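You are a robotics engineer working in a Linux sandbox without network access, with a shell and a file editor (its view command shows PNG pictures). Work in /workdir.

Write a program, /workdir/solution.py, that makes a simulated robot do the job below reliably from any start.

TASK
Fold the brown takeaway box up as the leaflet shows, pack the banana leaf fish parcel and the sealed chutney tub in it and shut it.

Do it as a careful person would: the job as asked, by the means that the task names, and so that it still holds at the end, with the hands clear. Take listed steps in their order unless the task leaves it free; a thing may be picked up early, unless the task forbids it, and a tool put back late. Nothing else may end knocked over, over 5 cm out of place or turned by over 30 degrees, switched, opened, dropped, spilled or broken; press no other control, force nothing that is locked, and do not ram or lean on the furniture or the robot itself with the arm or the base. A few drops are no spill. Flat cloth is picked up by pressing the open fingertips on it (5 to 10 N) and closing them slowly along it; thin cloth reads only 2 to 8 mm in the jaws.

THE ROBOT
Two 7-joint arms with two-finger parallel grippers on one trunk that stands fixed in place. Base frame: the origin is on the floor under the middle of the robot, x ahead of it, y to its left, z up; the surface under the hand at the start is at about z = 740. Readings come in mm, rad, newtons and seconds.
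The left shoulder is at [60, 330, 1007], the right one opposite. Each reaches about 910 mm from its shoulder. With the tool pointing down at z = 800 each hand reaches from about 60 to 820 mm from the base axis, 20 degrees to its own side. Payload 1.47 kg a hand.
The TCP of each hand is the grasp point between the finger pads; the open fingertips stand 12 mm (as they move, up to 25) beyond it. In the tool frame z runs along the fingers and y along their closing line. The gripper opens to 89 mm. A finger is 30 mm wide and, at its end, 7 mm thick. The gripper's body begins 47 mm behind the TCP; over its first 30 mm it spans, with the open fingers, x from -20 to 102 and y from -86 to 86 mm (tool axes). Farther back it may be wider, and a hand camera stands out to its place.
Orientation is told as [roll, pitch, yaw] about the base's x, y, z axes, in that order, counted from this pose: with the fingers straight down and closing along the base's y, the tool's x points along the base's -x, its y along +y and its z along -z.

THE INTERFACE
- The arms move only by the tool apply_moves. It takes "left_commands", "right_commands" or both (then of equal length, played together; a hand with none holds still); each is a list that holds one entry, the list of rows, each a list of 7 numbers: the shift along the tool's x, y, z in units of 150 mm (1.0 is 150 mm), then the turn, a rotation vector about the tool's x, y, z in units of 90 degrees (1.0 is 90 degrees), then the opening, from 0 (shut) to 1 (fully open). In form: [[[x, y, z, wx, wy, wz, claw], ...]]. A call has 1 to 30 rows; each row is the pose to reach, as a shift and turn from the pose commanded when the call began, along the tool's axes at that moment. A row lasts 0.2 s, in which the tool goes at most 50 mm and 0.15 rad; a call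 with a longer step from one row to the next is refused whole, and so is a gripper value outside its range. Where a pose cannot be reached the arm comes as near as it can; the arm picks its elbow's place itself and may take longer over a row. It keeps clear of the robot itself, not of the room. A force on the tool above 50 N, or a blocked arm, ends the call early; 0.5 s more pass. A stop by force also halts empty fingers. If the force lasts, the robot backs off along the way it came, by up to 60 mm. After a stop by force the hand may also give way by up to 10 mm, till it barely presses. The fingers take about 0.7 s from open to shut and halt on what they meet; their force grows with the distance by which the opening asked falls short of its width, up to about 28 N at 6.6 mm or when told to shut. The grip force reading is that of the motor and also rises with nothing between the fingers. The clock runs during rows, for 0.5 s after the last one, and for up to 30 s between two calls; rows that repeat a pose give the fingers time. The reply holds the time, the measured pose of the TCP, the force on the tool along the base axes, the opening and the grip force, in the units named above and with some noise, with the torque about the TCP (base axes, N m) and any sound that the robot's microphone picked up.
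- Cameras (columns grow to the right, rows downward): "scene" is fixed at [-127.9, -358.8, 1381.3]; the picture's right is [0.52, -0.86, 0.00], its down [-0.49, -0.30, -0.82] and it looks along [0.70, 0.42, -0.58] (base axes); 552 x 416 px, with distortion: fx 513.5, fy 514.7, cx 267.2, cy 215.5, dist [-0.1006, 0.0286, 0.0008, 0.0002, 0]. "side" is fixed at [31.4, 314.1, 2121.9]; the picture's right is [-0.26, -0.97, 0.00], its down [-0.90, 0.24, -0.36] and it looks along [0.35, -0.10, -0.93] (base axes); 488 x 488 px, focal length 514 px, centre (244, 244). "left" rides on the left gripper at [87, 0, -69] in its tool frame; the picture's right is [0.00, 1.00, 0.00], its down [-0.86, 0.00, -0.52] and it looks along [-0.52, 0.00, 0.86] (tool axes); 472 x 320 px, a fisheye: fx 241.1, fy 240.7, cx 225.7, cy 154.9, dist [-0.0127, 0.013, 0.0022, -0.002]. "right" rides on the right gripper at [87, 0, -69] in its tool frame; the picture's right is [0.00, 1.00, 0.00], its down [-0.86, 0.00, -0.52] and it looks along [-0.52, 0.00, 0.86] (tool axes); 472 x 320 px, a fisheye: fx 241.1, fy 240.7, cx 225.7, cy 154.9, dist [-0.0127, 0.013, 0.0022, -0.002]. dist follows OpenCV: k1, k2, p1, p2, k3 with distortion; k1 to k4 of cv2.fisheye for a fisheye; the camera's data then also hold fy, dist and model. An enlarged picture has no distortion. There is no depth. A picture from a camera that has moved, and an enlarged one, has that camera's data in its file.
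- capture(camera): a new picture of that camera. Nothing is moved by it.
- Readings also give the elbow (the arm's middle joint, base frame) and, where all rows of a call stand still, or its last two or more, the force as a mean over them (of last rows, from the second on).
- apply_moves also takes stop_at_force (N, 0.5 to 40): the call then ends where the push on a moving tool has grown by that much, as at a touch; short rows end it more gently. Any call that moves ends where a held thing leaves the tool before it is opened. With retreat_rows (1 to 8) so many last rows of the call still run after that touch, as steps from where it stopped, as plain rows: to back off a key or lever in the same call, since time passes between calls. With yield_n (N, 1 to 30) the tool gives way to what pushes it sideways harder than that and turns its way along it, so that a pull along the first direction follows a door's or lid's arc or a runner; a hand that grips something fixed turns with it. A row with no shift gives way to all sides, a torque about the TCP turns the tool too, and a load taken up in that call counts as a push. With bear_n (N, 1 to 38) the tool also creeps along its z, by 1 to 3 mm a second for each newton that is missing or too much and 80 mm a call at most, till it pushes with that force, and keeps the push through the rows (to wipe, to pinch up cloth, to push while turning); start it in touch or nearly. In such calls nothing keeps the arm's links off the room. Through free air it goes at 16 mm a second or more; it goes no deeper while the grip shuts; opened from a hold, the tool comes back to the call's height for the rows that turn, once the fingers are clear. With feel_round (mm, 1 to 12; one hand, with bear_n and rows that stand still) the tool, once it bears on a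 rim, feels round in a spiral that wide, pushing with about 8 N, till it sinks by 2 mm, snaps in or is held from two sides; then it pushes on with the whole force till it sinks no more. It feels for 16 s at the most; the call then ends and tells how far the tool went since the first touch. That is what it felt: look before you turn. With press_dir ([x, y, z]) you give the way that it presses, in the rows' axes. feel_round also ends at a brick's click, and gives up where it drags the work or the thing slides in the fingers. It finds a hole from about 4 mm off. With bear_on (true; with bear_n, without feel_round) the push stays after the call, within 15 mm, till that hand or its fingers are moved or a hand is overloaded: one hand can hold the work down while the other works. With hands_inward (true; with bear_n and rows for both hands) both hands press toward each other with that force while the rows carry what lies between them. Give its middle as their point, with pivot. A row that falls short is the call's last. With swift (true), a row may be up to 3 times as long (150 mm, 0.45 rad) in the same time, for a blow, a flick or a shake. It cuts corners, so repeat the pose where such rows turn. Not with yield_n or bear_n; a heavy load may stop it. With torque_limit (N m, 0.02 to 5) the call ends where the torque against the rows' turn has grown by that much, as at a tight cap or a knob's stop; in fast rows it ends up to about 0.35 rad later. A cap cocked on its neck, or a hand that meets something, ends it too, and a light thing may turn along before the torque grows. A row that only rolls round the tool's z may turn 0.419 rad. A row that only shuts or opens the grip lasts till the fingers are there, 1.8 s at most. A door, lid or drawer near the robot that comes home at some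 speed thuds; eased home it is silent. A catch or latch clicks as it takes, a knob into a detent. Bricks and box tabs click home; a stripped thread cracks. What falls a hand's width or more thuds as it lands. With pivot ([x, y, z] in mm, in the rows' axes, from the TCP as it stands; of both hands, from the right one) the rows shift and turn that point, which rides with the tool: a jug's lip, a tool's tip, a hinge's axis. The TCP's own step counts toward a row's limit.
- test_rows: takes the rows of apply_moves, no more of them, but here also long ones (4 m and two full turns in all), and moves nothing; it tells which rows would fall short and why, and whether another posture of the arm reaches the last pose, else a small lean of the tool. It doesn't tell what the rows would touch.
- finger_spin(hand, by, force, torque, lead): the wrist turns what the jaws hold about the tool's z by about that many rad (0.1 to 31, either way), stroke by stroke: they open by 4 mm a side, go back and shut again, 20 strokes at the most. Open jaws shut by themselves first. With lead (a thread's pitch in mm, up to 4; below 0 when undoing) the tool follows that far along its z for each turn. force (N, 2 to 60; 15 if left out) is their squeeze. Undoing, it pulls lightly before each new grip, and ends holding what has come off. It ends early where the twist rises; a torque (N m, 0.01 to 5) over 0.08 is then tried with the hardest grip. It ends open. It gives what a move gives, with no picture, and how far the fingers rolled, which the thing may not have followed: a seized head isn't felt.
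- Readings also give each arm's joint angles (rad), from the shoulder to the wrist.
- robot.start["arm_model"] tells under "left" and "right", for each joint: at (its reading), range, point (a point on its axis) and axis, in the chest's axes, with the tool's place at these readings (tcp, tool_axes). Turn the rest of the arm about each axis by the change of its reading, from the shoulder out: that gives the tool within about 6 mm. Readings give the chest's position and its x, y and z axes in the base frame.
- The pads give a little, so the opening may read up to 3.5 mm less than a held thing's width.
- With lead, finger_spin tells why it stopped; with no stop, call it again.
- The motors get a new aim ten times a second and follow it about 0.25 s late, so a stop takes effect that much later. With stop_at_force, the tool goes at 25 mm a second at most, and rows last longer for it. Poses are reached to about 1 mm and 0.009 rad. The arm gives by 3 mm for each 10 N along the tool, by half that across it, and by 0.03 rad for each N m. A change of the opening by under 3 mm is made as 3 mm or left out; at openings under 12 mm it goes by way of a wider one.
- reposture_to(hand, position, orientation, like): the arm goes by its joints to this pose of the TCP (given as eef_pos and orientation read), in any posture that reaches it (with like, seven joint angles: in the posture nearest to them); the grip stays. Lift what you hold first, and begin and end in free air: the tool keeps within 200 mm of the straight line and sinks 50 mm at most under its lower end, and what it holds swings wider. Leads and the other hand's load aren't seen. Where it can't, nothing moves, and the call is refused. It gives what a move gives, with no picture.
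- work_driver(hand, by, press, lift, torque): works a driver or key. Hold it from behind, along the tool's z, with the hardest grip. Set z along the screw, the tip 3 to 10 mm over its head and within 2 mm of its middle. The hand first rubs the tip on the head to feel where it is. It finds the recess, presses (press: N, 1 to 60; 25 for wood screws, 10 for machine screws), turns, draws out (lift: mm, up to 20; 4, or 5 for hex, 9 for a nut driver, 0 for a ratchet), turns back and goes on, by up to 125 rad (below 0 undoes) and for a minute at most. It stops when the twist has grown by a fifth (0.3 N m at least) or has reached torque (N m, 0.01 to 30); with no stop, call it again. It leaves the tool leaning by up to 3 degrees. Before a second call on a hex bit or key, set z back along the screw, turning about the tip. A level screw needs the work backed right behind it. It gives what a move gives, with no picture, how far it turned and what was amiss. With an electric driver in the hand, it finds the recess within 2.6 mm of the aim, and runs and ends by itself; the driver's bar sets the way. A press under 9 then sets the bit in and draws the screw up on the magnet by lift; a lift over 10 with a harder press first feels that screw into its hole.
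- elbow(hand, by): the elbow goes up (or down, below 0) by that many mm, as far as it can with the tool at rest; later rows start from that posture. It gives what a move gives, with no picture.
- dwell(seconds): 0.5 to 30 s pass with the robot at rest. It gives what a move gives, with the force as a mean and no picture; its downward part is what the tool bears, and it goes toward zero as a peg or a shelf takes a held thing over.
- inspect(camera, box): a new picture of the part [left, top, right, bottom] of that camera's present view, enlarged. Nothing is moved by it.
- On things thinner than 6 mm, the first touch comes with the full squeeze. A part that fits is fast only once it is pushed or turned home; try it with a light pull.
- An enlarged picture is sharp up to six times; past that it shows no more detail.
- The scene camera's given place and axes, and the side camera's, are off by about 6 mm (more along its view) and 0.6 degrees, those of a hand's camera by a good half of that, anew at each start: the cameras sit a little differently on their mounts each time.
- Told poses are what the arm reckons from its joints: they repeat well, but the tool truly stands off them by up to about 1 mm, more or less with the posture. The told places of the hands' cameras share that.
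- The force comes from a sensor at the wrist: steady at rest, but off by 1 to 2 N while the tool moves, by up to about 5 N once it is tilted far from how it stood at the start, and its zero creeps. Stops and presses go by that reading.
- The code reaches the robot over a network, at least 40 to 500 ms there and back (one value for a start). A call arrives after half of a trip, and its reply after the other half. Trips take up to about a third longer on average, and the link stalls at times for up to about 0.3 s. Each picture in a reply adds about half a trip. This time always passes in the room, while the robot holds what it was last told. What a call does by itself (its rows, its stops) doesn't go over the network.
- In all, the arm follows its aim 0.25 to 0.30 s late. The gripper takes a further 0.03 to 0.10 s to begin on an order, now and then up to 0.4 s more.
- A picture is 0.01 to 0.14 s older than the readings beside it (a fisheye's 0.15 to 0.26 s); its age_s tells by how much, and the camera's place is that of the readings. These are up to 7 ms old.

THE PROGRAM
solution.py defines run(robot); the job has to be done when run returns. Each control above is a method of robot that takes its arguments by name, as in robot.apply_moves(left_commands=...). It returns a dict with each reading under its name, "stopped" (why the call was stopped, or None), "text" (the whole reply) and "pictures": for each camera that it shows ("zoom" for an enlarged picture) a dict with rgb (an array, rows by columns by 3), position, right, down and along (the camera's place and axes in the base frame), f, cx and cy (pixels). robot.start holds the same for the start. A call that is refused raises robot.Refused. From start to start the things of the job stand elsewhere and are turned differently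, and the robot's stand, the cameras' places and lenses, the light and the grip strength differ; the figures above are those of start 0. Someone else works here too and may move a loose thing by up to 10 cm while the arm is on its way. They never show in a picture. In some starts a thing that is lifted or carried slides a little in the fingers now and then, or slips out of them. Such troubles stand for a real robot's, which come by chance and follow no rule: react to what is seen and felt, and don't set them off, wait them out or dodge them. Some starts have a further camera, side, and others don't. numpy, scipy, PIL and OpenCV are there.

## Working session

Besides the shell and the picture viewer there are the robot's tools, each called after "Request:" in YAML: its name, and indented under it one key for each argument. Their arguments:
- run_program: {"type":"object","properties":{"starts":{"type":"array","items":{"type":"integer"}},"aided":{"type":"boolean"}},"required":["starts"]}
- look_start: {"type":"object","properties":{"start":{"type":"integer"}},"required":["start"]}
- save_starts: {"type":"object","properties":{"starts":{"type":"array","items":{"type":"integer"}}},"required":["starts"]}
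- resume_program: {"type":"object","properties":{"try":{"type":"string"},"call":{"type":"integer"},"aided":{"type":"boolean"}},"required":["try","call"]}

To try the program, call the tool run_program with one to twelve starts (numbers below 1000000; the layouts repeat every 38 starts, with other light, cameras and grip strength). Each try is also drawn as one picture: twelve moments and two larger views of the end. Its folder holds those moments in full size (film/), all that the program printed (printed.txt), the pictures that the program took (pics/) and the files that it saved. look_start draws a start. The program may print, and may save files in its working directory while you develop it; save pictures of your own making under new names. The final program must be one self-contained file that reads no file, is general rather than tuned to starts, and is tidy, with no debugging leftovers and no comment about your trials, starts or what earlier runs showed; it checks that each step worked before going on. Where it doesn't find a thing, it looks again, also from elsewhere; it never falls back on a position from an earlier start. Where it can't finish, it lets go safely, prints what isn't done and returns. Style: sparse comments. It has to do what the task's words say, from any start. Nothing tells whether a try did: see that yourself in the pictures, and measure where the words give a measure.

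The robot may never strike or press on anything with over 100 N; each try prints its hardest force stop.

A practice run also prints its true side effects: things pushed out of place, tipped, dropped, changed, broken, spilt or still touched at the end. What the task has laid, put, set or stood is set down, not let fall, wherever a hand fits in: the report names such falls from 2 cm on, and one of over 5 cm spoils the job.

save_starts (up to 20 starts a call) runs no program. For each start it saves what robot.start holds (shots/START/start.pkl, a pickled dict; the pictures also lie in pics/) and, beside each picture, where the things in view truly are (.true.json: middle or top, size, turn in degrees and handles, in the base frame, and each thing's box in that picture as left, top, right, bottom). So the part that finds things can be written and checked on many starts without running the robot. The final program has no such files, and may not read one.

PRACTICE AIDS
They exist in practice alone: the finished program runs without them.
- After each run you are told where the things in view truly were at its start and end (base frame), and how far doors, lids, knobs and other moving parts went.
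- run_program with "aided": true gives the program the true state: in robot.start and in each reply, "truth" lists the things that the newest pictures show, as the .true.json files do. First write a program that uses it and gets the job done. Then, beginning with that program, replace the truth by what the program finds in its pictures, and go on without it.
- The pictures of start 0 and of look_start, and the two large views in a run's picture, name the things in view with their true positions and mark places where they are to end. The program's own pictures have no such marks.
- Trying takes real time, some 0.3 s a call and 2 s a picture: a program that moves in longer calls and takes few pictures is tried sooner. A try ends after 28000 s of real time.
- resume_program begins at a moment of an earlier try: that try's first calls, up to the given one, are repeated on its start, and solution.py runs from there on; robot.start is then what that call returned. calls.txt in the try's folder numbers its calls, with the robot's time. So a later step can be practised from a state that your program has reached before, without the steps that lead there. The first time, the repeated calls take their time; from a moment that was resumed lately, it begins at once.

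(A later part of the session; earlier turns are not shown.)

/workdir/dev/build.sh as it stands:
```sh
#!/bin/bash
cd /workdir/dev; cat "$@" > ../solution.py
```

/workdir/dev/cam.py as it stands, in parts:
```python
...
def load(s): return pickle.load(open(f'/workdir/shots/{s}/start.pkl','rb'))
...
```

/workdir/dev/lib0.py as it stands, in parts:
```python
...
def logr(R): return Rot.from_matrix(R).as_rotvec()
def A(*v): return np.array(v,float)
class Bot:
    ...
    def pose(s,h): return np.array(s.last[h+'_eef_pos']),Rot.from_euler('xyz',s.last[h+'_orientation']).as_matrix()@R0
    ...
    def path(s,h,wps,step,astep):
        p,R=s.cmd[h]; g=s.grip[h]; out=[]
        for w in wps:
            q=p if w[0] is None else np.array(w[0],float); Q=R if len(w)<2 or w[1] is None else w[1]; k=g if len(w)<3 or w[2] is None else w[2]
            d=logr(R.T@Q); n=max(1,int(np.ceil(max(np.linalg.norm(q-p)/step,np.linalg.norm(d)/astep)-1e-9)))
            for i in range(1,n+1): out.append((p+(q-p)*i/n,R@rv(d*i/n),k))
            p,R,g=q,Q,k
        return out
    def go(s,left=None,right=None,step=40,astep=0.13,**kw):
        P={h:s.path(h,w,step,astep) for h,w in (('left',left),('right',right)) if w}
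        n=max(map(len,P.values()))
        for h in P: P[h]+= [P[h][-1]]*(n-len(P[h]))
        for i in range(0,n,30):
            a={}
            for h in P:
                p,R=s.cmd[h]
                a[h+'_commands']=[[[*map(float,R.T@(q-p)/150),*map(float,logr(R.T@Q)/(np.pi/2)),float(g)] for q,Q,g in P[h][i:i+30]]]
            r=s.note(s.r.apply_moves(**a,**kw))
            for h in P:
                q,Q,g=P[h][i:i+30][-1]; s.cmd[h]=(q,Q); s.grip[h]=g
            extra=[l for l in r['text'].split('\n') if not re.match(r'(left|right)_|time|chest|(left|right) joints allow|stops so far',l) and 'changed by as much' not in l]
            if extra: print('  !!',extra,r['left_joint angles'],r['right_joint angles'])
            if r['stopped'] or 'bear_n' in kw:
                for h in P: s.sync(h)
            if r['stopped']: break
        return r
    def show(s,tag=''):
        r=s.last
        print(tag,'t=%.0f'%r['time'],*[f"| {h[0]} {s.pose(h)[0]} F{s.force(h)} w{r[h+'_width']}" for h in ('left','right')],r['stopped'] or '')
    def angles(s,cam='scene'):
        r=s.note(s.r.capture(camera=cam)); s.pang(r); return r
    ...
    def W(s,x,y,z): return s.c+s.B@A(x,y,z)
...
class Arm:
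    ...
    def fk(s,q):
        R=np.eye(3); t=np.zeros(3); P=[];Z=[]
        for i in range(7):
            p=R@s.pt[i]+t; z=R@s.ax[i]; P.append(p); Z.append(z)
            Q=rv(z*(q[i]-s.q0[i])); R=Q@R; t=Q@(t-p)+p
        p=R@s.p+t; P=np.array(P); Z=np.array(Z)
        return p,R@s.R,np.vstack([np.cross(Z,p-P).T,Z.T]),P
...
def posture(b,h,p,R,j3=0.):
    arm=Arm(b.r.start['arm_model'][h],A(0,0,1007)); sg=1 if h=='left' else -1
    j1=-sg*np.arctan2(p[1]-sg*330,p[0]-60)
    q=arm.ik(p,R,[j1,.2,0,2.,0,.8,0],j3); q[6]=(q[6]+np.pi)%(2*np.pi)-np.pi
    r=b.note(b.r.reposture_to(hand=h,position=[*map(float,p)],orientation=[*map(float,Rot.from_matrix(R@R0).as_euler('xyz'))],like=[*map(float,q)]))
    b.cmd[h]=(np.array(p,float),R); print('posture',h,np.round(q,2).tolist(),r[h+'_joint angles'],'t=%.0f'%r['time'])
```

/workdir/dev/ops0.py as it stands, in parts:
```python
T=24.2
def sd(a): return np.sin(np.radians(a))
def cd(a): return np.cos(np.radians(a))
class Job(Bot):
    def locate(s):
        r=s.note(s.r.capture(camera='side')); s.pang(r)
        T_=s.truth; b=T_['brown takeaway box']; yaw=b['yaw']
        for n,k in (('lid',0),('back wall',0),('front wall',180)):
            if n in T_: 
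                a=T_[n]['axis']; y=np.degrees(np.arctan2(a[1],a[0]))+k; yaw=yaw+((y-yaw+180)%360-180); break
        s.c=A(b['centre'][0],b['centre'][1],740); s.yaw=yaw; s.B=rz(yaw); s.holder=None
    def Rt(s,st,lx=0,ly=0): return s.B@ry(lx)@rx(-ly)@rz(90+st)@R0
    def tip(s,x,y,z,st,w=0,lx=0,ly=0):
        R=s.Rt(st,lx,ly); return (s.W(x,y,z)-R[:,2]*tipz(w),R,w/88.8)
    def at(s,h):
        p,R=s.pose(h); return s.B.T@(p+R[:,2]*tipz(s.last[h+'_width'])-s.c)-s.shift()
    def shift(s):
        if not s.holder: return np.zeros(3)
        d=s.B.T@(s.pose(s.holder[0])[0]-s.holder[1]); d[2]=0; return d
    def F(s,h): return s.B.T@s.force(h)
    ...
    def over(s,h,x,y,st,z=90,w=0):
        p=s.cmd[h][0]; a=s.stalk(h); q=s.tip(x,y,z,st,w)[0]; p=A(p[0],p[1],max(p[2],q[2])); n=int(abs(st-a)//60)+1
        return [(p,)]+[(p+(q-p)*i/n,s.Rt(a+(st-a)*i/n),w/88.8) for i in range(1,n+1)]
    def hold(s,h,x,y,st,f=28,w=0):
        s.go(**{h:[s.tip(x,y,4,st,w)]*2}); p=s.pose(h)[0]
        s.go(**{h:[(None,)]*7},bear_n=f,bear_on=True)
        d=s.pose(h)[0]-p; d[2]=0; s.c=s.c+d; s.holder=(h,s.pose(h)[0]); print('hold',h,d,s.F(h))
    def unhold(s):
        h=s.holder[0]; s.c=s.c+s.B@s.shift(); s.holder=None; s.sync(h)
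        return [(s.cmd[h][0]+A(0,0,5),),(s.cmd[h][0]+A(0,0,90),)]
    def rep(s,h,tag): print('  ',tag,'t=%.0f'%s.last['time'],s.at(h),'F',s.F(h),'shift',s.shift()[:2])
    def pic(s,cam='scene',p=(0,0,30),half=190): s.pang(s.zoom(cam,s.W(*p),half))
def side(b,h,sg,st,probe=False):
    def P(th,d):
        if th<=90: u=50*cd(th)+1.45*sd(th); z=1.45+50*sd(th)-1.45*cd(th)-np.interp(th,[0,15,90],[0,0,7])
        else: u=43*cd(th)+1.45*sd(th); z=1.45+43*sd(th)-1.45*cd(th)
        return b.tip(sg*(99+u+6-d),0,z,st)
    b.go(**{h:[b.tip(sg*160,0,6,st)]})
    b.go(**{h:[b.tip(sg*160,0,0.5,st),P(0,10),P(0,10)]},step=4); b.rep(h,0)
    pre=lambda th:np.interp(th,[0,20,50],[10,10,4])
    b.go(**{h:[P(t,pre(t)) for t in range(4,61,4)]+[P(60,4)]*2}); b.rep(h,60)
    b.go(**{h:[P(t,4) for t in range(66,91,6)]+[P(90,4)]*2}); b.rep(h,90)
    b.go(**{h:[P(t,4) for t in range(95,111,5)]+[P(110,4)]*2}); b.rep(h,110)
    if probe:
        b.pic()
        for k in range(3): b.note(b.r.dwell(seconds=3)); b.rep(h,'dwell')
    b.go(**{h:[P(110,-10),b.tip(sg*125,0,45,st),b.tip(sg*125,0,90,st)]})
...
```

```bash
cd /workdir/dev
python3 - <<'E'
s=open('ops0.py').read()
s=s[:s.index('def side(')]+'''
def floor(b,h,x,y,st):
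    b.go(**{h:[b.tip(x,y,-6,st)]},stop_at_force=2); z0=b.at(h)[2]; print('   z0 %.1f'%z0); return z0
def side(b,h,sg,st,end=136):
    z0=floor(b,h,sg*170,0,st)
    def P(th):
        r=50-np.interp(th,[0,20,60],[9,9,6]); t=np.interp(th,[0,60],[1.45,1.45])
        return b.tip(sg*(99+r*cd(th)+t*sd(th)+16),0,z0+1.45+(r+np.interp(th,[0,20,60],[9,6,0]))*sd(th)-t*cd(th),st)
    b.go(**{h:[P(0),P(0)]},step=4); b.rep(h,0)
    b.go(**{h:[P(t) for t in np.linspace(5,end,24)]+[P(end)]*3}); b.rep(h,end)
    b.go(**{h:[b.tip(sg*100,0,75,st),b.tip(sg*100,0,90,st)]})
def ear(b,h,sx,sy,st,end=140):
    def P(ph,d=1.5,z=14,r=40):
        n=A(cd(ph),sd(ph)); e=A(-sd(ph),cd(ph))
        c=e*r+n*(1.45-d)+A(16*np.clip(n[0]*4,-1,1),9*np.clip(n[1]*4,-1,1))
        return b.tip(sx*(99+c[0]),sy*(83.2+c[1]),z,st)
    b.go(**{h:[P(0,-28,90),P(0,-28)]})
    b.go(**{h:[P(t) for t in list(range(0,end,10))+[end]*3]},step=12); b.rep(h,'ear')
    b.go(**{h:[P(end-20,z=35),P(end-30,z=75),P(end-30,z=90)]})
'''
open('ops0.py','w').write(s)
E
cat > e6.py <<'E'
def run(robot):
    b=Job(robot); b.locate(); W=b.W
    posture(b,'left',W(-100,0,160),b.Rt(270)); posture(b,'right',W(170,0,160),b.Rt(-270))
    b.go(left=b.over('left',-60,0,270,40),right=[b.tip(170,0,5,-270)])
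    b.hold('left',-60,0,270,25)
    side(b,'right',1,-270)
    b.go(left=b.unhold()); b.locate()
    b.go(left=b.over('left',-170,0,270)+[b.tip(-170,0,5,270)],right=b.over('right',62,0,-270))
    b.hold('right',62,0,-270,25)
    side(b,'left',-1,270); b.pic()
    ear(b,'left',-1,-1,270); ear(b,'left',-1,1,270)
    b.go(right=b.unhold()); b.locate()
    b.go(left=b.over('left',-62,0,270),right=b.over('right',130,-60,-270))
    b.hold('left',-62,0,270,20)
    ear(b,'right',1,-1,-270); ear(b,'right',1,1,-270)
    b.go(left=b.unhold()); b.pic(); b.locate()
E
./build.sh lib0.py ops0.py e6.py
```

```text
(no output)
```

Request:
run_program:
  starts: [28]
  aided: true

```text
start 28: the program ran to its end; ended at 91 s after 40 calls; force stops 1, the hardest at 50 N; side effects: none; picture: runs/013_start28/film.png
truly, at the start (base frame, mm): brown takeaway box middle [394.0, 131.0, 741.0], turned -92.0 degrees; banana leaf fish parcel middle [328.0, -192.0, 758.0], turned 137.0 degrees; brown takeaway box inside top [396.0, 131.0, 743.0], turned -92.0 degrees; sealed chutney tub middle [393.0, -122.0, 760.0], turned 137.0 degrees; small steel tray middle [352.0, -166.0, 746.0], turned 137.0 degrees; brown takeaway box back wall middle [506.0, 127.0, 741.0], turned to -0.0 degrees (shut 90.0, open 0.0); brown takeaway box right back ear middle [501.0, 4.0, 741.0], turned to 0.0 degrees (shut 90.0, open 0.0); brown takeaway box right side middle [390.0, 7.0, 741.0], turned to 0.0 degrees (shut 90.0, open 0.0); brown takeaway box left side middle [398.0, 255.0, 741.0], turned to 0.0 degrees (shut 90.0, open 0.0); brown takeaway box left back ear middle [509.0, 251.0, 741.0], turned to 0.0 degrees (shut 90.0, open 0.0); brown takeaway box front wall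 middle [282.0, 135.0, 741.0], turned to -0.0 degrees (shut 90.0, open 0.0); brown takeaway box left front ear middle [286.0, 259.0, 741.0], turned to -0.0 degrees (shut 90.0, open 0.0); brown takeaway box lid middle [612.0, 124.0, 741.0], turned to 0.0 degrees (shut 90.0, open 0.0); brown takeaway box wall top middle [254.0, 136.0, 741.0], turned to -0.0 degrees (shut 90.0, open 0.0); brown takeaway box right front ear middle [277.0, 11.0, 741.0], turned to -0.0 degrees (shut 90.0, open 0.0); brown takeaway box right lid wing middle [612.0, 10.0, 741.0], turned to 0.0 degrees (shut 90.0, open 0.0)
truly, at the end (base frame, mm): brown takeaway box middle [431.0, 220.0, 741.0], turned -106.0 degrees; banana leaf fish parcel middle [328.0, -192.0, 758.0], turned 137.0 degrees; brown takeaway box inside top [433.0, 220.0, 743.0], turned -106.0 degrees; sealed chutney tub middle [393.0, -122.0, 760.0], turned 137.0 degrees; brown takeaway box right back ear middle [509.0, 87.0, 765.0], turned to 1.4 degrees (shut 90.0, open 0.0); brown takeaway box right side middle [402.0, 116.0, 765.0], turned to 69.3 degrees (shut 90.0, open 0.0); brown takeaway box right front ear middle [295.0, 152.0, 767.0], turned to 11.3 degrees (shut 90.0, open 0.0); brown takeaway box front wall middle [323.0, 251.0, 742.0], turned to 0.0 degrees (shut 90.0, open 0.0); brown takeaway box left front ear middle [364.0, 332.0, 777.0], turned to 66.8 degrees (shut 90.0, open 0.0); brown takeaway box back wall middle [539.0, 190.0, 741.0], turned to -0.0 degrees (shut 90.0, open 0.0); brown takeaway box wall top middle [296.0, 258.0, 742.0], turned to 1.0 degrees (shut 90.0, open 0.0); brown takeaway box left side middle [462.0, 328.0, 763.0], turned to 58.6 degrees (shut 90.0, open 0.0); brown takeaway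 box left back ear middle [546.0, 281.0, 776.0], turned to 68.2 degrees (shut 90.0, open 0.0); brown takeaway box right lid wing middle [613.0, 50.0, 742.0], turned to 0.1 degrees (shut 90.0, open 0.0); brown takeaway box inner wall middle [269.0, 266.0, 742.0], turned to -0.0 degrees (shut 90.0, open 0.0); brown takeaway box lid middle [641.0, 160.0, 741.0], turned to 0.0 degrees (shut 90.0, open 0.0)
truly, parts that move: brown takeaway box back wall turns from 90 (shut) to 0 (open) degrees: -0 at the start, -0 to 0.1 on the way, -0 at the end; brown takeaway box right back ear turns from 90 (shut) to 0 (open) degrees: 0 at the start, -0.1 to 1.4 on the way, 1.4 at the end; brown takeaway box right side turns from 90 (shut) to 0 (open) degrees: 0 at the start, 0 to 133.7 on the way, 69.3 at the end; brown takeaway box left side turns from 90 (shut) to 0 (open) degrees: 0 at the start, 0 to 134.2 on the way, 58.6 at the end; brown takeaway box left back ear turns from 90 (shut) to 0 (open) degrees: 0 at the start, -0.2 to 133.8 on the way, 68.2 at the end; brown takeaway box front wall turns from 90 (shut) to 0 (open) degrees: -0 at the start, -0.1 to -0 on the way, 0 at the end; brown takeaway box left front ear turns from 90 (shut) to 0 (open) degrees: -0 at the start, -0.2 to 131.3 on the way, 66.8 at the end; brown takeaway box lid turns from 90 (shut) to 0 (open) degrees: 0 at the start, -0.1 to 0 on the way, 0 at the end
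    ([394.0, 131.0, 741.0], -92.0, 0) {'BW': 0, 'RBE': 0, 'RS': 0, 'LS': 0, 'LBE': 0, 'FW': 0, 'LFE': 0, 'L': 0, 'WT': 0, 'RFE': 0, 'RLW': 0}
posture left [0.29, -0.31, 0.0, 2.56, 0.0, 0.89, 1.83] [0.253, -0.307, 0.031, 2.559, 0.016, 0.894, 1.817] t=6
posture right [0.72, -0.02, 0.0, 2.26, -0.0, 0.89, 2.33] [0.733, -0.014, -0.009, 2.26, 0.0, 0.899, 2.327] t=12
hold left [ 0.5 -0.2  0. ] [-3.9 -9.4 25.2]
   z0 -0.2
   0 t=20 [164.6  -0.3  -0.1] F [15.1 -2.1  6.4] shift [-0.4  0.6]
   136 t=26 [81.   0.6 37.8] F [-2.2  0.1  5.5] shift [-0.6  1. ]
    ([395.0, 132.0, 741.0], -92.0, 0) {'RS': 69, 'LS': 0, 'RBE': 0, 'RFE': 0, 'FW': 0, 'BW': 0, 'LFE': 0, 'LBE': 0, 'WT': 0, 'IW': 0, 'RLW': 0}
hold right [1.2 2.  0. ] [ 7.7 -5.4 25.2]
   z0 0.4
   0 t=38 [-162.7   -2.1    0.6] F [-19.9  -2.4   5.5] shift [-0.   0.2]
   136 t=44 [-83.8  -1.5  33.5] F [-3.7  0.3  1.8] shift [0.6 0.8]
    ([397.0, 133.0, 741.0], -92.0, 0) {'RS': 69, 'LS': 69, 'RBE': 0, 'RFE': 0, 'BW': 0, 'FW': 0, 'LFE': 0, 'LBE': 0, 'WT': 0, 'IW': 0, 'L': 0, 'RLW': 0}
   ear t=53 [-55.5 -63.4  13.8] F [ 0.1 -0.5 -0.1] shift [-0.1  1.3]
   ear t=61 [-54.1  60.   13.7] F [ 0.8  0.1 -0.1] shift [-0.7  1.6]
    ([397.0, 133.0, 741.0], -92.0, 0) {'LBE': 68, 'RS': 69, 'BW': 0, 'LS': 58, 'RBE': 0, 'RFE': 0, 'FW': 0, 'WT': 0, 'L': 0, 'LFE': 67, 'LLW': 0, 'IW': 0}
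hold left [0.2 0.  0. ] [-3.  -7.5 20.7]
   ear t=77 [ 58.1 -78.5   2.6] F [ 4.  -8.2  6. ] shift [0.6 9.8]
  !! ['stopped in row 8 (right hand): the force on the tool passed its limit at 50 N (the readings are from after the stop); the commanded pose is now the measured one'] [0.344, 0.099, 0.033, 2.621, -0.023, 0.396, 1.939] [0.613, 0.562, -0.017, 1.89, 0.024, 0.709, 2.183]
   ear t=86 [56.9 51.8 14.3] F [0.2 0.  0.1] shift [0.7 9.4]
    ([431.0, 220.0, 741.0], -106.0, 0) {'RBE': 1, 'RS': 69, 'RFE': 11, 'FW': 0, 'LFE': 66, 'BW': 0, 'WT': 1, 'LS': 58, 'LBE': 68, 'RLW': 0, 'IW': 0, 'L': 0}
    ([431.0, 220.0, 741.0], -106.0, 0) {'RBE': 1, 'RS': 69, 'RFE': 11, 'FW': 0, 'LFE': 66, 'BW': 0, 'WT': 1, 'LS': 58, 'LBE': 68, 'RLW': 0, 'IW': 0, 'L': 0}
```

```bash
cd /workdir/dev && python3 - <<'E'
s=open('lib0.py').read()
s=s.replace("            if r['stopped']: break\n","            if r['stopped']: break\n            if 'bear_n' not in kw:\n                for h in ('left','right'):\n                    p,R=s.pose(h); open('comp.txt','a').write(repr([h,r[h+'_joint angles'],(s.cmd[h][0]-p).tolist(),logr(s.cmd[h][1]@R.T).tolist(),r[h+'_ft_force'],r[h+'_wrist_torque'],'left_mean force' in r])+'\\n')\n")
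open('lib0.py','w').write(s)
s=open('ops0.py').read()
a=s.index("    def hold("); e=s.index("    def rep(")
s=s[:a]+'''    def hold(s,h,x,y,st,f=25,w=0):
        p=s.tip(x,y,3,st,w)[0]; u=A(60,330 if h=='left' else -330,p[2])-p; u/=np.linalg.norm(u)
        s.go(**{h:[s.tip(x,y,8,st,w)]*2}); p0=s.pose(h)[0]
        q=p+f*(0.22*u-A(0,0,.42))
        s.go(**{h:[(p,),(q,),(q,),(q,)]},step=4)
        d=s.pose(h)[0]-p0; d[2]=0; s.c=s.c+d; s.holder=(h,s.pose(h)[0]); print('hold',h,d,s.F(h))
    def unhold(s):
        h=s.holder[0]; s.c=s.c+s.B@s.shift(); s.holder=None; p=s.pose(h)[0]
        return [((s.cmd[h][0]+p)/2,),(p+A(0,0,1),),(p+A(0,0,8),),(p+A(0,0,90),)]
'''+s[e:]
s+='''
def front(b,h,st):
    z0=floor(b,h,0,-214,st)
    def P(th,r,d): return b.tip(0,-(86.6+r*cd(th)+1.45*sd(th)+16-d),z0+1.45+r*sd(th)-1.45*cd(th),st)
    b.go(**{h:[P(0,105,7),P(0,105,7)]},step=4); b.rep(h,0)
    def Q(th): return P(th,np.interp(th,[0,20,60],[105,101,97]),np.interp(th,[0,20,60],[7,4,2]))
    for a,c in ((0,15),(15,30),(30,60),(60,90)):
        b.go(**{h:[Q(t) for t in np.linspace(a,c,int((c-a)/3)+1)[1:]]+[Q(c)]*2}); b.rep(h,c); b.pic(p=(0,-90,30),half=150)
'''
open('ops0.py','w').write(s)
E
cat >> e6.py <<'E'
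    b.go(left=b.over('left',0,45,270),right=b.over('right',0,-214,0)+[b.tip(0,-214,6,0)])
    b.hold('left',0,45,270)
    front(b,'right',0)
E
./build.sh lib0.py ops0.py e6.py
```

```text
(no output)
```

Request:
run_program:
  starts: [28]
  aided: true

```text
start 28: the program ran to its end; ended at 124 s after 56 calls; force stops 0; side effects: none; picture: runs/014_start28/film.png
truly, at the start (base frame, mm): brown takeaway box middle [394.0, 131.0, 741.0], turned -92.0 degrees; banana leaf fish parcel middle [328.0, -192.0, 758.0], turned 137.0 degrees; brown takeaway box inside top [396.0, 131.0, 743.0], turned -92.0 degrees; sealed chutney tub middle [393.0, -122.0, 760.0], turned 137.0 degrees; small steel tray middle [352.0, -166.0, 746.0], turned 137.0 degrees; brown takeaway box back wall middle [506.0, 127.0, 741.0], turned to -0.0 degrees (shut 90.0, open 0.0); brown takeaway box right back ear middle [501.0, 4.0, 741.0], turned to 0.0 degrees (shut 90.0, open 0.0); brown takeaway box right side middle [390.0, 7.0, 741.0], turned to 0.0 degrees (shut 90.0, open 0.0); brown takeaway box left side middle [398.0, 255.0, 741.0], turned to 0.0 degrees (shut 90.0, open 0.0); brown takeaway box left back ear middle [509.0, 251.0, 741.0], turned to 0.0 degrees (shut 90.0, open 0.0); brown takeaway box front wall middle [282.0, 135.0, 741.0], turned to -0.0 degrees (shut 90.0, open 0.0); brown takeaway box left front ear middle [286.0, 259.0, 741.0], turned to -0.0 degrees (shut 90.0, open 0.0); brown takeaway box lid middle [612.0, 124.0, 741.0], turned to 0.0 degrees (shut 90.0, open 0.0); brown takeaway box wall top middle [254.0, 136.0, 741.0], turned to -0.0 degrees (shut 90.0, open 0.0); brown takeaway box right front ear middle [277.0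, 11.0, 741.0], turned to -0.0 degrees (shut 90.0, open 0.0); brown takeaway box right lid wing middle [612.0, 10.0, 741.0], turned to 0.0 degrees (shut 90.0, open 0.0)
truly, at the end (base frame, mm): brown takeaway box middle [376.0, 136.0, 742.0], turned -97.0 degrees; banana leaf fish parcel middle [328.0, -192.0, 758.0], turned 137.0 degrees; brown takeaway box inside top [378.0, 136.0, 743.0], turned -97.0 degrees; sealed chutney tub middle [393.0, -122.0, 760.0], turned 137.0 degrees; brown takeaway box back wall middle [487.0, 121.0, 742.0], turned to 0.0 degrees (shut 90.0, open 0.0); brown takeaway box left side middle [392.0, 259.0, 742.0], turned to 0.0 degrees (shut 90.0, open 0.0); brown takeaway box left back ear middle [503.0, 245.0, 742.0], turned to 0.0 degrees (shut 90.0, open 0.0); brown takeaway box right side middle [360.0, 13.0, 742.0], turned to -0.0 degrees (shut 90.0, open 0.0); brown takeaway box right back ear middle [471.0, -1.0, 742.0], turned to 0.0 degrees (shut 90.0, open 0.0); brown takeaway box front wall middle [265.0, 150.0, 742.0], turned to 0.0 degrees (shut 90.0, open 0.0); brown takeaway box left front ear middle [281.0, 273.0, 742.0], turned to 0.0 degrees (shut 90.0, open 0.0); brown takeaway box lid middle [593.0, 108.0, 742.0], turned to -0.0 degrees (shut 90.0, open 0.0); brown takeaway box wall top middle [237.0, 154.0, 742.0], turned to -0.0 degrees (shut 90.0, open 0.0); brown takeaway box left lid wing middle [611.0, 220.0, 742.0], turned to 0.0 degrees (shut 90.0, open 0.0); brown takeaway box right front ear middle [249.0, 27.0, 742.0], turned to 0.0 degrees (shut 90.0, open 0.0); brown takeaway box inner wall middle [210.0, 157.0, 742.0], turned to -0.0 degrees (shut 90.0, open 0.0)
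truly, parts that move: brown takeaway box back wall turns from 90 (shut) to 0 (open) degrees: -0 at the start, -0 to -0 on the way, 0 at the end; brown takeaway box right back ear turns from 90 (shut) to 0 (open) degrees: 0 at the start, 0 to 0 on the way, 0 at the end; brown takeaway box right side turns from 90 (shut) to 0 (open) degrees: 0 at the start, 0 to 0.1 on the way, -0 at the end; brown takeaway box left side turns from 90 (shut) to 0 (open) degrees: 0 at the start, 0 to 0 on the way, 0 at the end; brown takeaway box left back ear turns from 90 (shut) to 0 (open) degrees: 0 at the start, 0 to 0 on the way, 0 at the end; brown takeaway box front wall turns from 90 (shut) to 0 (open) degrees: -0 at the start, -0 to -0 on the way, 0 at the end; brown takeaway box left front ear turns from 90 (shut) to 0 (open) degrees: -0 at the start, -0 to -0 on the way, 0 at the end; brown takeaway box lid turns from 90 (shut) to 0 (open) degrees: 0 at the start, 0 to 0 on the way, -0 at the end
3.5] F [ 0.2  0.  -0.1] shift [0.1 0.1]
   ear t=86 [57.4 61.7 13.9] F [-0.2  0.2  0. ] shift [0.1 0.1]
    ([395.0, 140.0, 741.0], -93.0, 0) {'BW': 0, 'RBE': 0, 'LS': 0, 'RS': 0, 'LBE': 0, 'FW': 0, 'LFE': 0, 'L': 0, 'RLW': 0, 'WT': 0, 'IW': 0, 'RFE': 0}
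    ([395.0, 140.0, 741.0], -93.0, 0) {'BW': 0, 'RBE': 0, 'LS': 0, 'RS': 0, 'LBE': 0, 'FW': 0, 'LFE': 0, 'L': 0, 'RLW': 0, 'WT': 0, 'IW': 0, 'RFE': 0}
  !! ['left hand out of reach, approached as far as the arm can: row 3 (row 3: the arm would meet the other arm; short by 32.0 mm and 0.0 rad)', 'right hand out of reach, approached as far as the arm can: row 3 (row 3: the arm would meet the other arm; short by 6.0 mm and 0.087 rad)'] [0.375, -0.103, 0.044, 2.477, 0.021, 0.733, 1.941] [0.766, 0.487, 0.031, 1.723, 0.014, 0.932, 2.278]
hold left [-4.7  2.5  0. ] [0.2 0.1 0.2]
   z0 2.7
  !! ['right hand out of reach, approached as far as the arm can: row 26 (row 26: the arm would meet the other arm; short by 5.0 mm and 0.035 rad)'] [0.349, 0.124, 0.063, 2.594, 0.03, 0.37, 1.901] [0.747, 0.588, 0.049, 1.841, 0.0, 0.707, 1.831]
  !! ['right hand out of reach, approached as far as the arm can: row 1 (row 1: the arm would meet the other arm; short by 4.0 mm and 0.035 rad)'] [0.349, 0.124, 0.063, 2.594, 0.03, 0.368, 1.901] [0.747, 0.588, 0.049, 1.841, 0.0, 0.707, 1.831]
   0 t=113 [148.  -11.5   2.9] F [ 0.1 -0.4  0.4] shift [ 0.  -0.1]
   15 t=115 [144.7  -9.6  29. ] F [0.1 0.  0. ] shift [ 0.  -0.1]
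    ([376.0, 136.0, 742.0], -97.0, 0) {'RS': 0, 'BW': 0, 'LS': 0, 'RBE': 0, 'LBE': 0, 'RFE': 0, 'FW': 0, 'LFE': 0, 'L': 0, 'WT': 0, 'LLW': 0}
   30 t=118 [135.   -6.5  52.2] F [-0.2  0.5  0.1] shift [ 0.  -0.1]
    ([376.0, 136.0, 742.0], -97.0, 0) {'RS': 0, 'BW': 0, 'LS': 0, 'LBE': 0, 'RBE': 0, 'RFE': 0, 'FW': 0, 'LFE': 0, 'L': 0, 'WT': 0, 'LLW': 0}
   60 t=121 [101.1   6.5  86.9] F [0.1 0.1 0.3] shift [ 0.  -0.1]
    ([376.0, 136.0, 742.0], -97.0, 0) {'BW': 0, 'LS': 0, 'LBE': 0, 'RS': 0, 'RBE': 0, 'FW': 0, 'LFE': 0, 'RFE': 0, 'L': 0, 'WT': 0, 'LLW': 0, 'IW': 0}
  !! ['right hand out of reach, approached as far as the arm can: row 7 (row 7: the arm would meet the other arm; short by 3.0 mm and 0.0 rad)'] [0.374, 0.155, 0.049, 2.525, -0.024, 0.449, 1.979] [0.995, 0.311, -0.148, 1.96, 0.058, 0.874, 2.808]
   90 t=123 [73.6 18.3 99. ] F [-0.3  0.2  0.2] shift [ 0.  -0.1]
    ([376.0, 136.0, 742.0], -97.0, 0) {'BW': 0, 'LS': 0, 'LBE': 0, 'RS': 0, 'RBE': 0, 'FW': 0, 'LFE': 0, 'L': 0, 'WT': 0, 'LLW': 0, 'RFE': 0, 'IW': 0}
```

```bash
cd /workdir; d=runs/014_start28; grep -v "^    (\[" $d/printed.txt | cut -c1-250 | head -18; ls $d; cat > dev/fitk.py <<'E'
import sys; sys.path.insert(0,'/workdir/dev')
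exec(open('/workdir/dev/lib0.py').read())
import cam
np.set_printoptions(precision=3)
st=cam.load(28); arms={h:Arm(st['arm_model'][h],A(0,0,1007)) for h in ('left','right')}
M=[];y=[]
for f in sys.argv[1:]:
  for l in open(f):
    h,q,dp,dr,F,Tq,mean=eval(l)
    if np.linalg.norm(F)<5: continue
    J=arms[h].fk(q)[2]; tau=J.T@np.r_[F,np.array(Tq)*1000]
    m=J*tau; w=np.r_[1,1,1,150,150,150]
    M.append(m*w[:,None]); y.append(-np.r_[dp,dr]*w)
M=np.array(M); y=np.array(y); print(len(M))
from scipy.optimize import nnls
c=nnls(M.reshape(-1,7)*1e-6,y.ravel())[0]*1e-6
print('Nm/rad',1e-3/(c+1e-12))
for a,bb in list(zip(y,M@c))[::max(1,len(y)//14)]: print(a.round(1),bb.round(1))
E
python3 dev/fitk.py $(find $d -name comp.txt)
```

```text
posture left [0.29, -0.31, 0.0, 2.56, 0.0, 0.89, 1.83] [0.272, -0.314, 0.014, 2.566, 0.003, 0.887, 1.822] t=6
posture right [0.72, -0.02, 0.0, 2.26, -0.0, 0.89, 2.33] [0.733, -0.017, -0.01, 2.262, 0.002, 0.897, 2.323] t=12
hold left [-0.1 -0.1  0. ] [ 0.3 -1.8 19.7]
   z0 -0.0
   0 t=20 [155.3   0.1   0.2] F [0.4 0.3 0.3] shift [0.1 0. ]
   136 t=26 [84.4  0.5 33.1] F [ 0.1 -0.1 -0.2] shift [0. 0.]
hold right [-0.5  0.5  0. ] [-2.1  1.1 13.4]
   z0 4.1
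   0 t=39 [-154.3    5.1   14.2] F [-0.2 -0.1 -0.2] shift [0.1 0. ]
   136 t=45 [-83.3   4.6  47.9] F [-0.1 -0.3 -0.1] shift [0.1 0. ]
   ear t=53 [-56.  -57.1  24. ] F [ 0.2 -0.4 -0.2] shift [ 0.2 -0.1]
   ear t=62 [-55.7  66.8  25.1] F [ 0.3 -0.2 -0.3] shift [ 0.3 -0.1]
hold left [-4.4  0.7  0. ] [0.3 0.2 0.1]
   ear t=77 [ 57.  -61.6  13.5] F [ 0.2  0.  -0.1] shift [0.1 0.1]
   ear t=86 [57.4 61.7 13.9] F [-0.2  0.2  0. ] shift [0.1 0.1]
  !! ['left hand out of reach, approached as far as the arm can: row 3 (row 3: the arm would meet the other arm; short by 32.0 mm and 0.0 rad)', 'right hand out of reach, approached as far as the arm can: row 3 (row 3: the arm would meet the other ar
hold left [-4.7  2.5  0. ] [0.2 0.1 0.2]
   z0 2.7
calls.txt
comp.txt
film
film.png
pics
printed.txt
solution.py
18
Nm/rad [9.757e+02 9.355e+02 1.000e+09 6.465e+02 1.504e+00 1.644e+02 1.000e+09]
[ 5.1 -1.9 10.6 -0.6 -1.6 -0. ] [ 6.5 -3.3  5.2 -2.4 -2.4  3. ]
[ 3.8  4.5  9.9  1.7 -2.2  0.2] [ 7.7  4.8  8.1  1.  -5.1  4.6]
[ 3.8  4.5  9.9  1.7 -2.2  0.2] [ 8.3  4.5  8.2  0.7 -5.7  5.4]
[ 3.8  4.4  9.9  1.7 -2.2  0.2] [ 8.4  4.4  8.2  0.6 -5.8  5.6]
[ 3.8  4.4  9.9  1.7 -2.2  0.2] [ 8.3  4.2  8.1  0.5 -5.7  5.6]
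[ 3.8  4.4  9.9  1.7 -2.2  0.2] [ 9.6  2.8  7.8 -0.9 -7.3  8.4]
[ 3.7  4.3  9.9  1.7 -2.2  0.2] [ 7.7  4.8  8.1  1.1 -5.1  4.5]
[ 3.7  4.3  9.9  1.7 -2.2  0.2] [ 8.   4.3  8.   0.7 -5.4  5.2]
[ 3.7  4.3  9.9  1.7 -2.2  0.2] [ 8.9  3.6  8.  -0.  -6.3  6.6]
[ 3.7  4.2  9.9  1.7 -2.2  0.2] [ 8.   4.3  8.   0.7 -5.4  5.1]
[ 3.7  4.2  9.9  1.7 -2.2  0.2] [ 8.5  3.7  7.9  0.1 -6.1  6.3]
[ 3.7  4.2  9.9  1.7 -2.2  0.2] [ 8.2  4.   7.9  0.5 -5.7  5.6]
[-15.2  27.4  12.7  -3.6  -4.1   0.8] [  1.5  12.   -2.   10.2  -2.8 -10.7]
[204.2 -46.   -1.2   4.2  -3.7 447.7] [ 44.2 -45.8  -3.  -33.2 -33.6  34.2]
[-18.8  31.7  12.4  -5.9  -6.8  -2. ] [ -6.7   9.2  -5.1  17.3  -3.4 -38. ]
[ 35.8 -19.5   0.3   3.4   2.3  22.2] [ 69.4 -66.4  -1.  -57.  -62.2  95.3]
[-18.9  31.7  12.4  -5.9  -6.8  -2. ] [ -6.6   9.   -5.   17.   -3.4 -37.4]
[152.3 -47.6   0.2   4.3   0.2 174. ] [ 68.1 -65.4  -1.2 -56.1 -61.1  93.7]
```

```bash
cd /workdir; ls; ls dev runs; cat dev/lib0.py
```

```text
dev
geo.py
mont.py
pics
runs
shots
solution.py
start0
dev:
build.sh
cam.py
e1.py
e2.py
e3.py
e4.py
e5.py
e6.py
e7.py
fitk.py
lib0.py
ops0.py

runs:
003_start5
004_start14
005_start14
006_start14
007_start14
008_start28
009_start26
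010_start26
010_start28
011_start28
012_start28
013_start28
014_start28
import numpy as np, cv2, time, re
from scipy.spatial.transform import Rotation as Rot
np.set_printoptions(precision=1,suppress=True,linewidth=200)
R0=np.diag([-1.,1.,-1.])
def rv(v): return Rot.from_rotvec(v).as_matrix()
def rx(d): return rv([np.radians(d),0,0])
def ry(d): return rv([0,np.radians(d),0])
def rz(d): return rv([0,0,np.radians(d)])
def logr(R): return Rot.from_matrix(R).as_rotvec()
def A(*v): return np.array(v,float)
class Bot:
    def __init__(s,robot):
        s.r=robot; s.last=robot.start; s.cmd={}; s.grip={}
        s.truth={}
        s.note(robot.start)
        for h in ('left','right'):
            s.sync(h); s.grip[h]=min(1.,s.last[h+'_width']/88.8)
    def note(s,r):
        if 'left_eef_pos' in r: s.last=r
        for t in r.get('truth') or []: s.truth[t['name'].replace('brown takeaway box ','')]=t
        return r
    def pose(s,h): return np.array(s.last[h+'_eef_pos']),Rot.from_euler('xyz',s.last[h+'_orientation']).as_matrix()@R0
    def force(s,h): return np.array(s.last[h+'_ft_force'])
    def sync(s,h): s.cmd[h]=s.pose(h)
    def path(s,h,wps,step,astep):
        p,R=s.cmd[h]; g=s.grip[h]; out=[]
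        for w in wps:
            q=p if w[0] is None else np.array(w[0],float); Q=R if len(w)<2 or w[1] is None else w[1]; k=g if len(w)<3 or w[2] is None else w[2]
            d=logr(R.T@Q); n=max(1,int(np.ceil(max(np.linalg.norm(q-p)/step,np.linalg.norm(d)/astep)-1e-9)))
            for i in range(1,n+1): out.append((p+(q-p)*i/n,R@rv(d*i/n),k))
            p,R,g=q,Q,k
        return out
    def go(s,left=None,right=None,step=40,astep=0.13,**kw):
        P={h:s.path(h,w,step,astep) for h,w in (('left',left),('right',right)) if w}
        n=max(map(len,P.values()))
        for h in P: P[h]+= [P[h][-1]]*(n-len(P[h]))
        for i in range(0,n,30):
            a={}
            for h in P:
                p,R=s.cmd[h]
                a[h+'_commands']=[[[*map(float,R.T@(q-p)/150),*map(float,logr(R.T@Q)/(np.pi/2)),float(g)] for q,Q,g in P[h][i:i+30]]]
            r=s.note(s.r.apply_moves(**a,**kw))
            for h in P:
                q,Q,g=P[h][i:i+30][-1]; s.cmd[h]=(q,Q); s.grip[h]=g
            extra=[l for l in r['text'].split('\n') if not re.match(r'(left|right)_|time|chest|(left|right) joints allow|stops so far',l) and 'changed by as much' not in l]
            if extra: print('  !!',extra,r['left_joint angles'],r['right_joint angles'])
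            if r['stopped'] or 'bear_n' in kw:
                for h in P: s.sync(h)
            if r['stopped']: break
            if 'bear_n' not in kw:
                for h in ('left','right'):
                    p,R=s.pose(h); open('comp.txt','a').write(repr([h,r[h+'_joint angles'],(s.cmd[h][0]-p).tolist(),logr(s.cmd[h][1]@R.T).tolist(),r[h+'_ft_force'],r[h+'_wrist_torque'],'left_mean force' in r])+'\n')
        return r
    def show(s,tag=''):
        r=s.last
        print(tag,'t=%.0f'%r['time'],*[f"| {h[0]} {s.pose(h)[0]} F{s.force(h)} w{r[h+'_width']}" for h in ('left','right')],r['stopped'] or '')
    def angles(s,cam='scene'):
        r=s.note(s.r.capture(camera=cam)); s.pang(r); return r
    def pang(s,r):
        T={t['name'].replace('brown takeaway box ',''):t for t in r.get('truth') or []}
        b=T.get('brown takeaway box')
        print('   ',b and (b['centre'],b['yaw'],b['tilt']),{''.join(w[0] for w in n.split()).upper():int(t['now']) for n,t in T.items() if 'now' in t})
    def zoom(s,cam,p,half=60):
        c=s.r.start['pictures'][cam] if cam in('scene','side') and cam in s.r.start['pictures'] else s.cams[cam]
        d=np.array(p)-c['position']; z=d@c['along']; u=c['cx']+c['f']*(d@c['right'])/z; v=c['cy']+c['f']*(d@c['down'])/z
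        k=half*c['f']/z
        H,W=c['rgb'].shape[:2]
        return s.note(s.r.inspect(camera=cam,box=[int(max(0,u-k)),int(max(0,v-k*.75)),int(min(W,u+k)),int(min(H,v+k*.75))]))
    def box_truth(s):
        b=s.truth['brown takeaway box']; s.c=A(b['centre'][0],b['centre'][1],740); s.B=rz(b['yaw']); s.yaw=b['yaw']
    def W(s,x,y,z): return s.c+s.B@A(x,y,z)
def tipz(w): return -30.04+np.sqrt(55**2-(35.465-(88.8-w)/2)**2)
class Arm:
    def __init__(s,m,chest):
        s.q0=np.array(m['at']); s.lo,s.hi=np.array(m['range']).T
        s.pt=np.array(m['point'])+chest; s.ax=np.array(m['axis'],float); s.ax/=np.linalg.norm(s.ax,axis=1)[:,None]
        s.p=np.array(m['tcp'])+chest; u,_,v=np.linalg.svd(np.array(m['tool_axes']).T); s.R=u@v
    def fk(s,q):
        R=np.eye(3); t=np.zeros(3); P=[];Z=[]
        for i in range(7):
            p=R@s.pt[i]+t; z=R@s.ax[i]; P.append(p); Z.append(z)
            Q=rv(z*(q[i]-s.q0[i])); R=Q@R; t=Q@(t-p)+p
        p=R@s.p+t; P=np.array(P); Z=np.array(Z)
        return p,R@s.R,np.vstack([np.cross(Z,p-P).T,Z.T]),P
    def ik(s,p,R,q,j3=0.):
        q=np.array(q,float); q[2]=j3; free=[0,1,3,4,5,6]
        for _ in range(80):
            a,B,J,_=s.fk(q); e=np.r_[(p-a)/300,logr(R@B.T)]
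            if np.abs(e).max()<1e-4: return q
            J=J[:,free]; J[:3]/=300
            d=np.linalg.solve(J.T@J+1e-3*np.eye(6),J.T@e); q[free]+=d/max(1,np.abs(d).max()/.3)
        return None
def posture(b,h,p,R,j3=0.):
    arm=Arm(b.r.start['arm_model'][h],A(0,0,1007)); sg=1 if h=='left' else -1
    j1=-sg*np.arctan2(p[1]-sg*330,p[0]-60)
    q=arm.ik(p,R,[j1,.2,0,2.,0,.8,0],j3); q[6]=(q[6]+np.pi)%(2*np.pi)-np.pi
    r=b.note(b.r.reposture_to(hand=h,position=[*map(float,p)],orientation=[*map(float,Rot.from_matrix(R@R0).as_euler('xyz'))],like=[*map(float,q)]))
    b.cmd[h]=(np.array(p,float),R); print('posture',h,np.round(q,2).tolist(),r[h+'_joint angles'],'t=%.0f'%r['time'])
```

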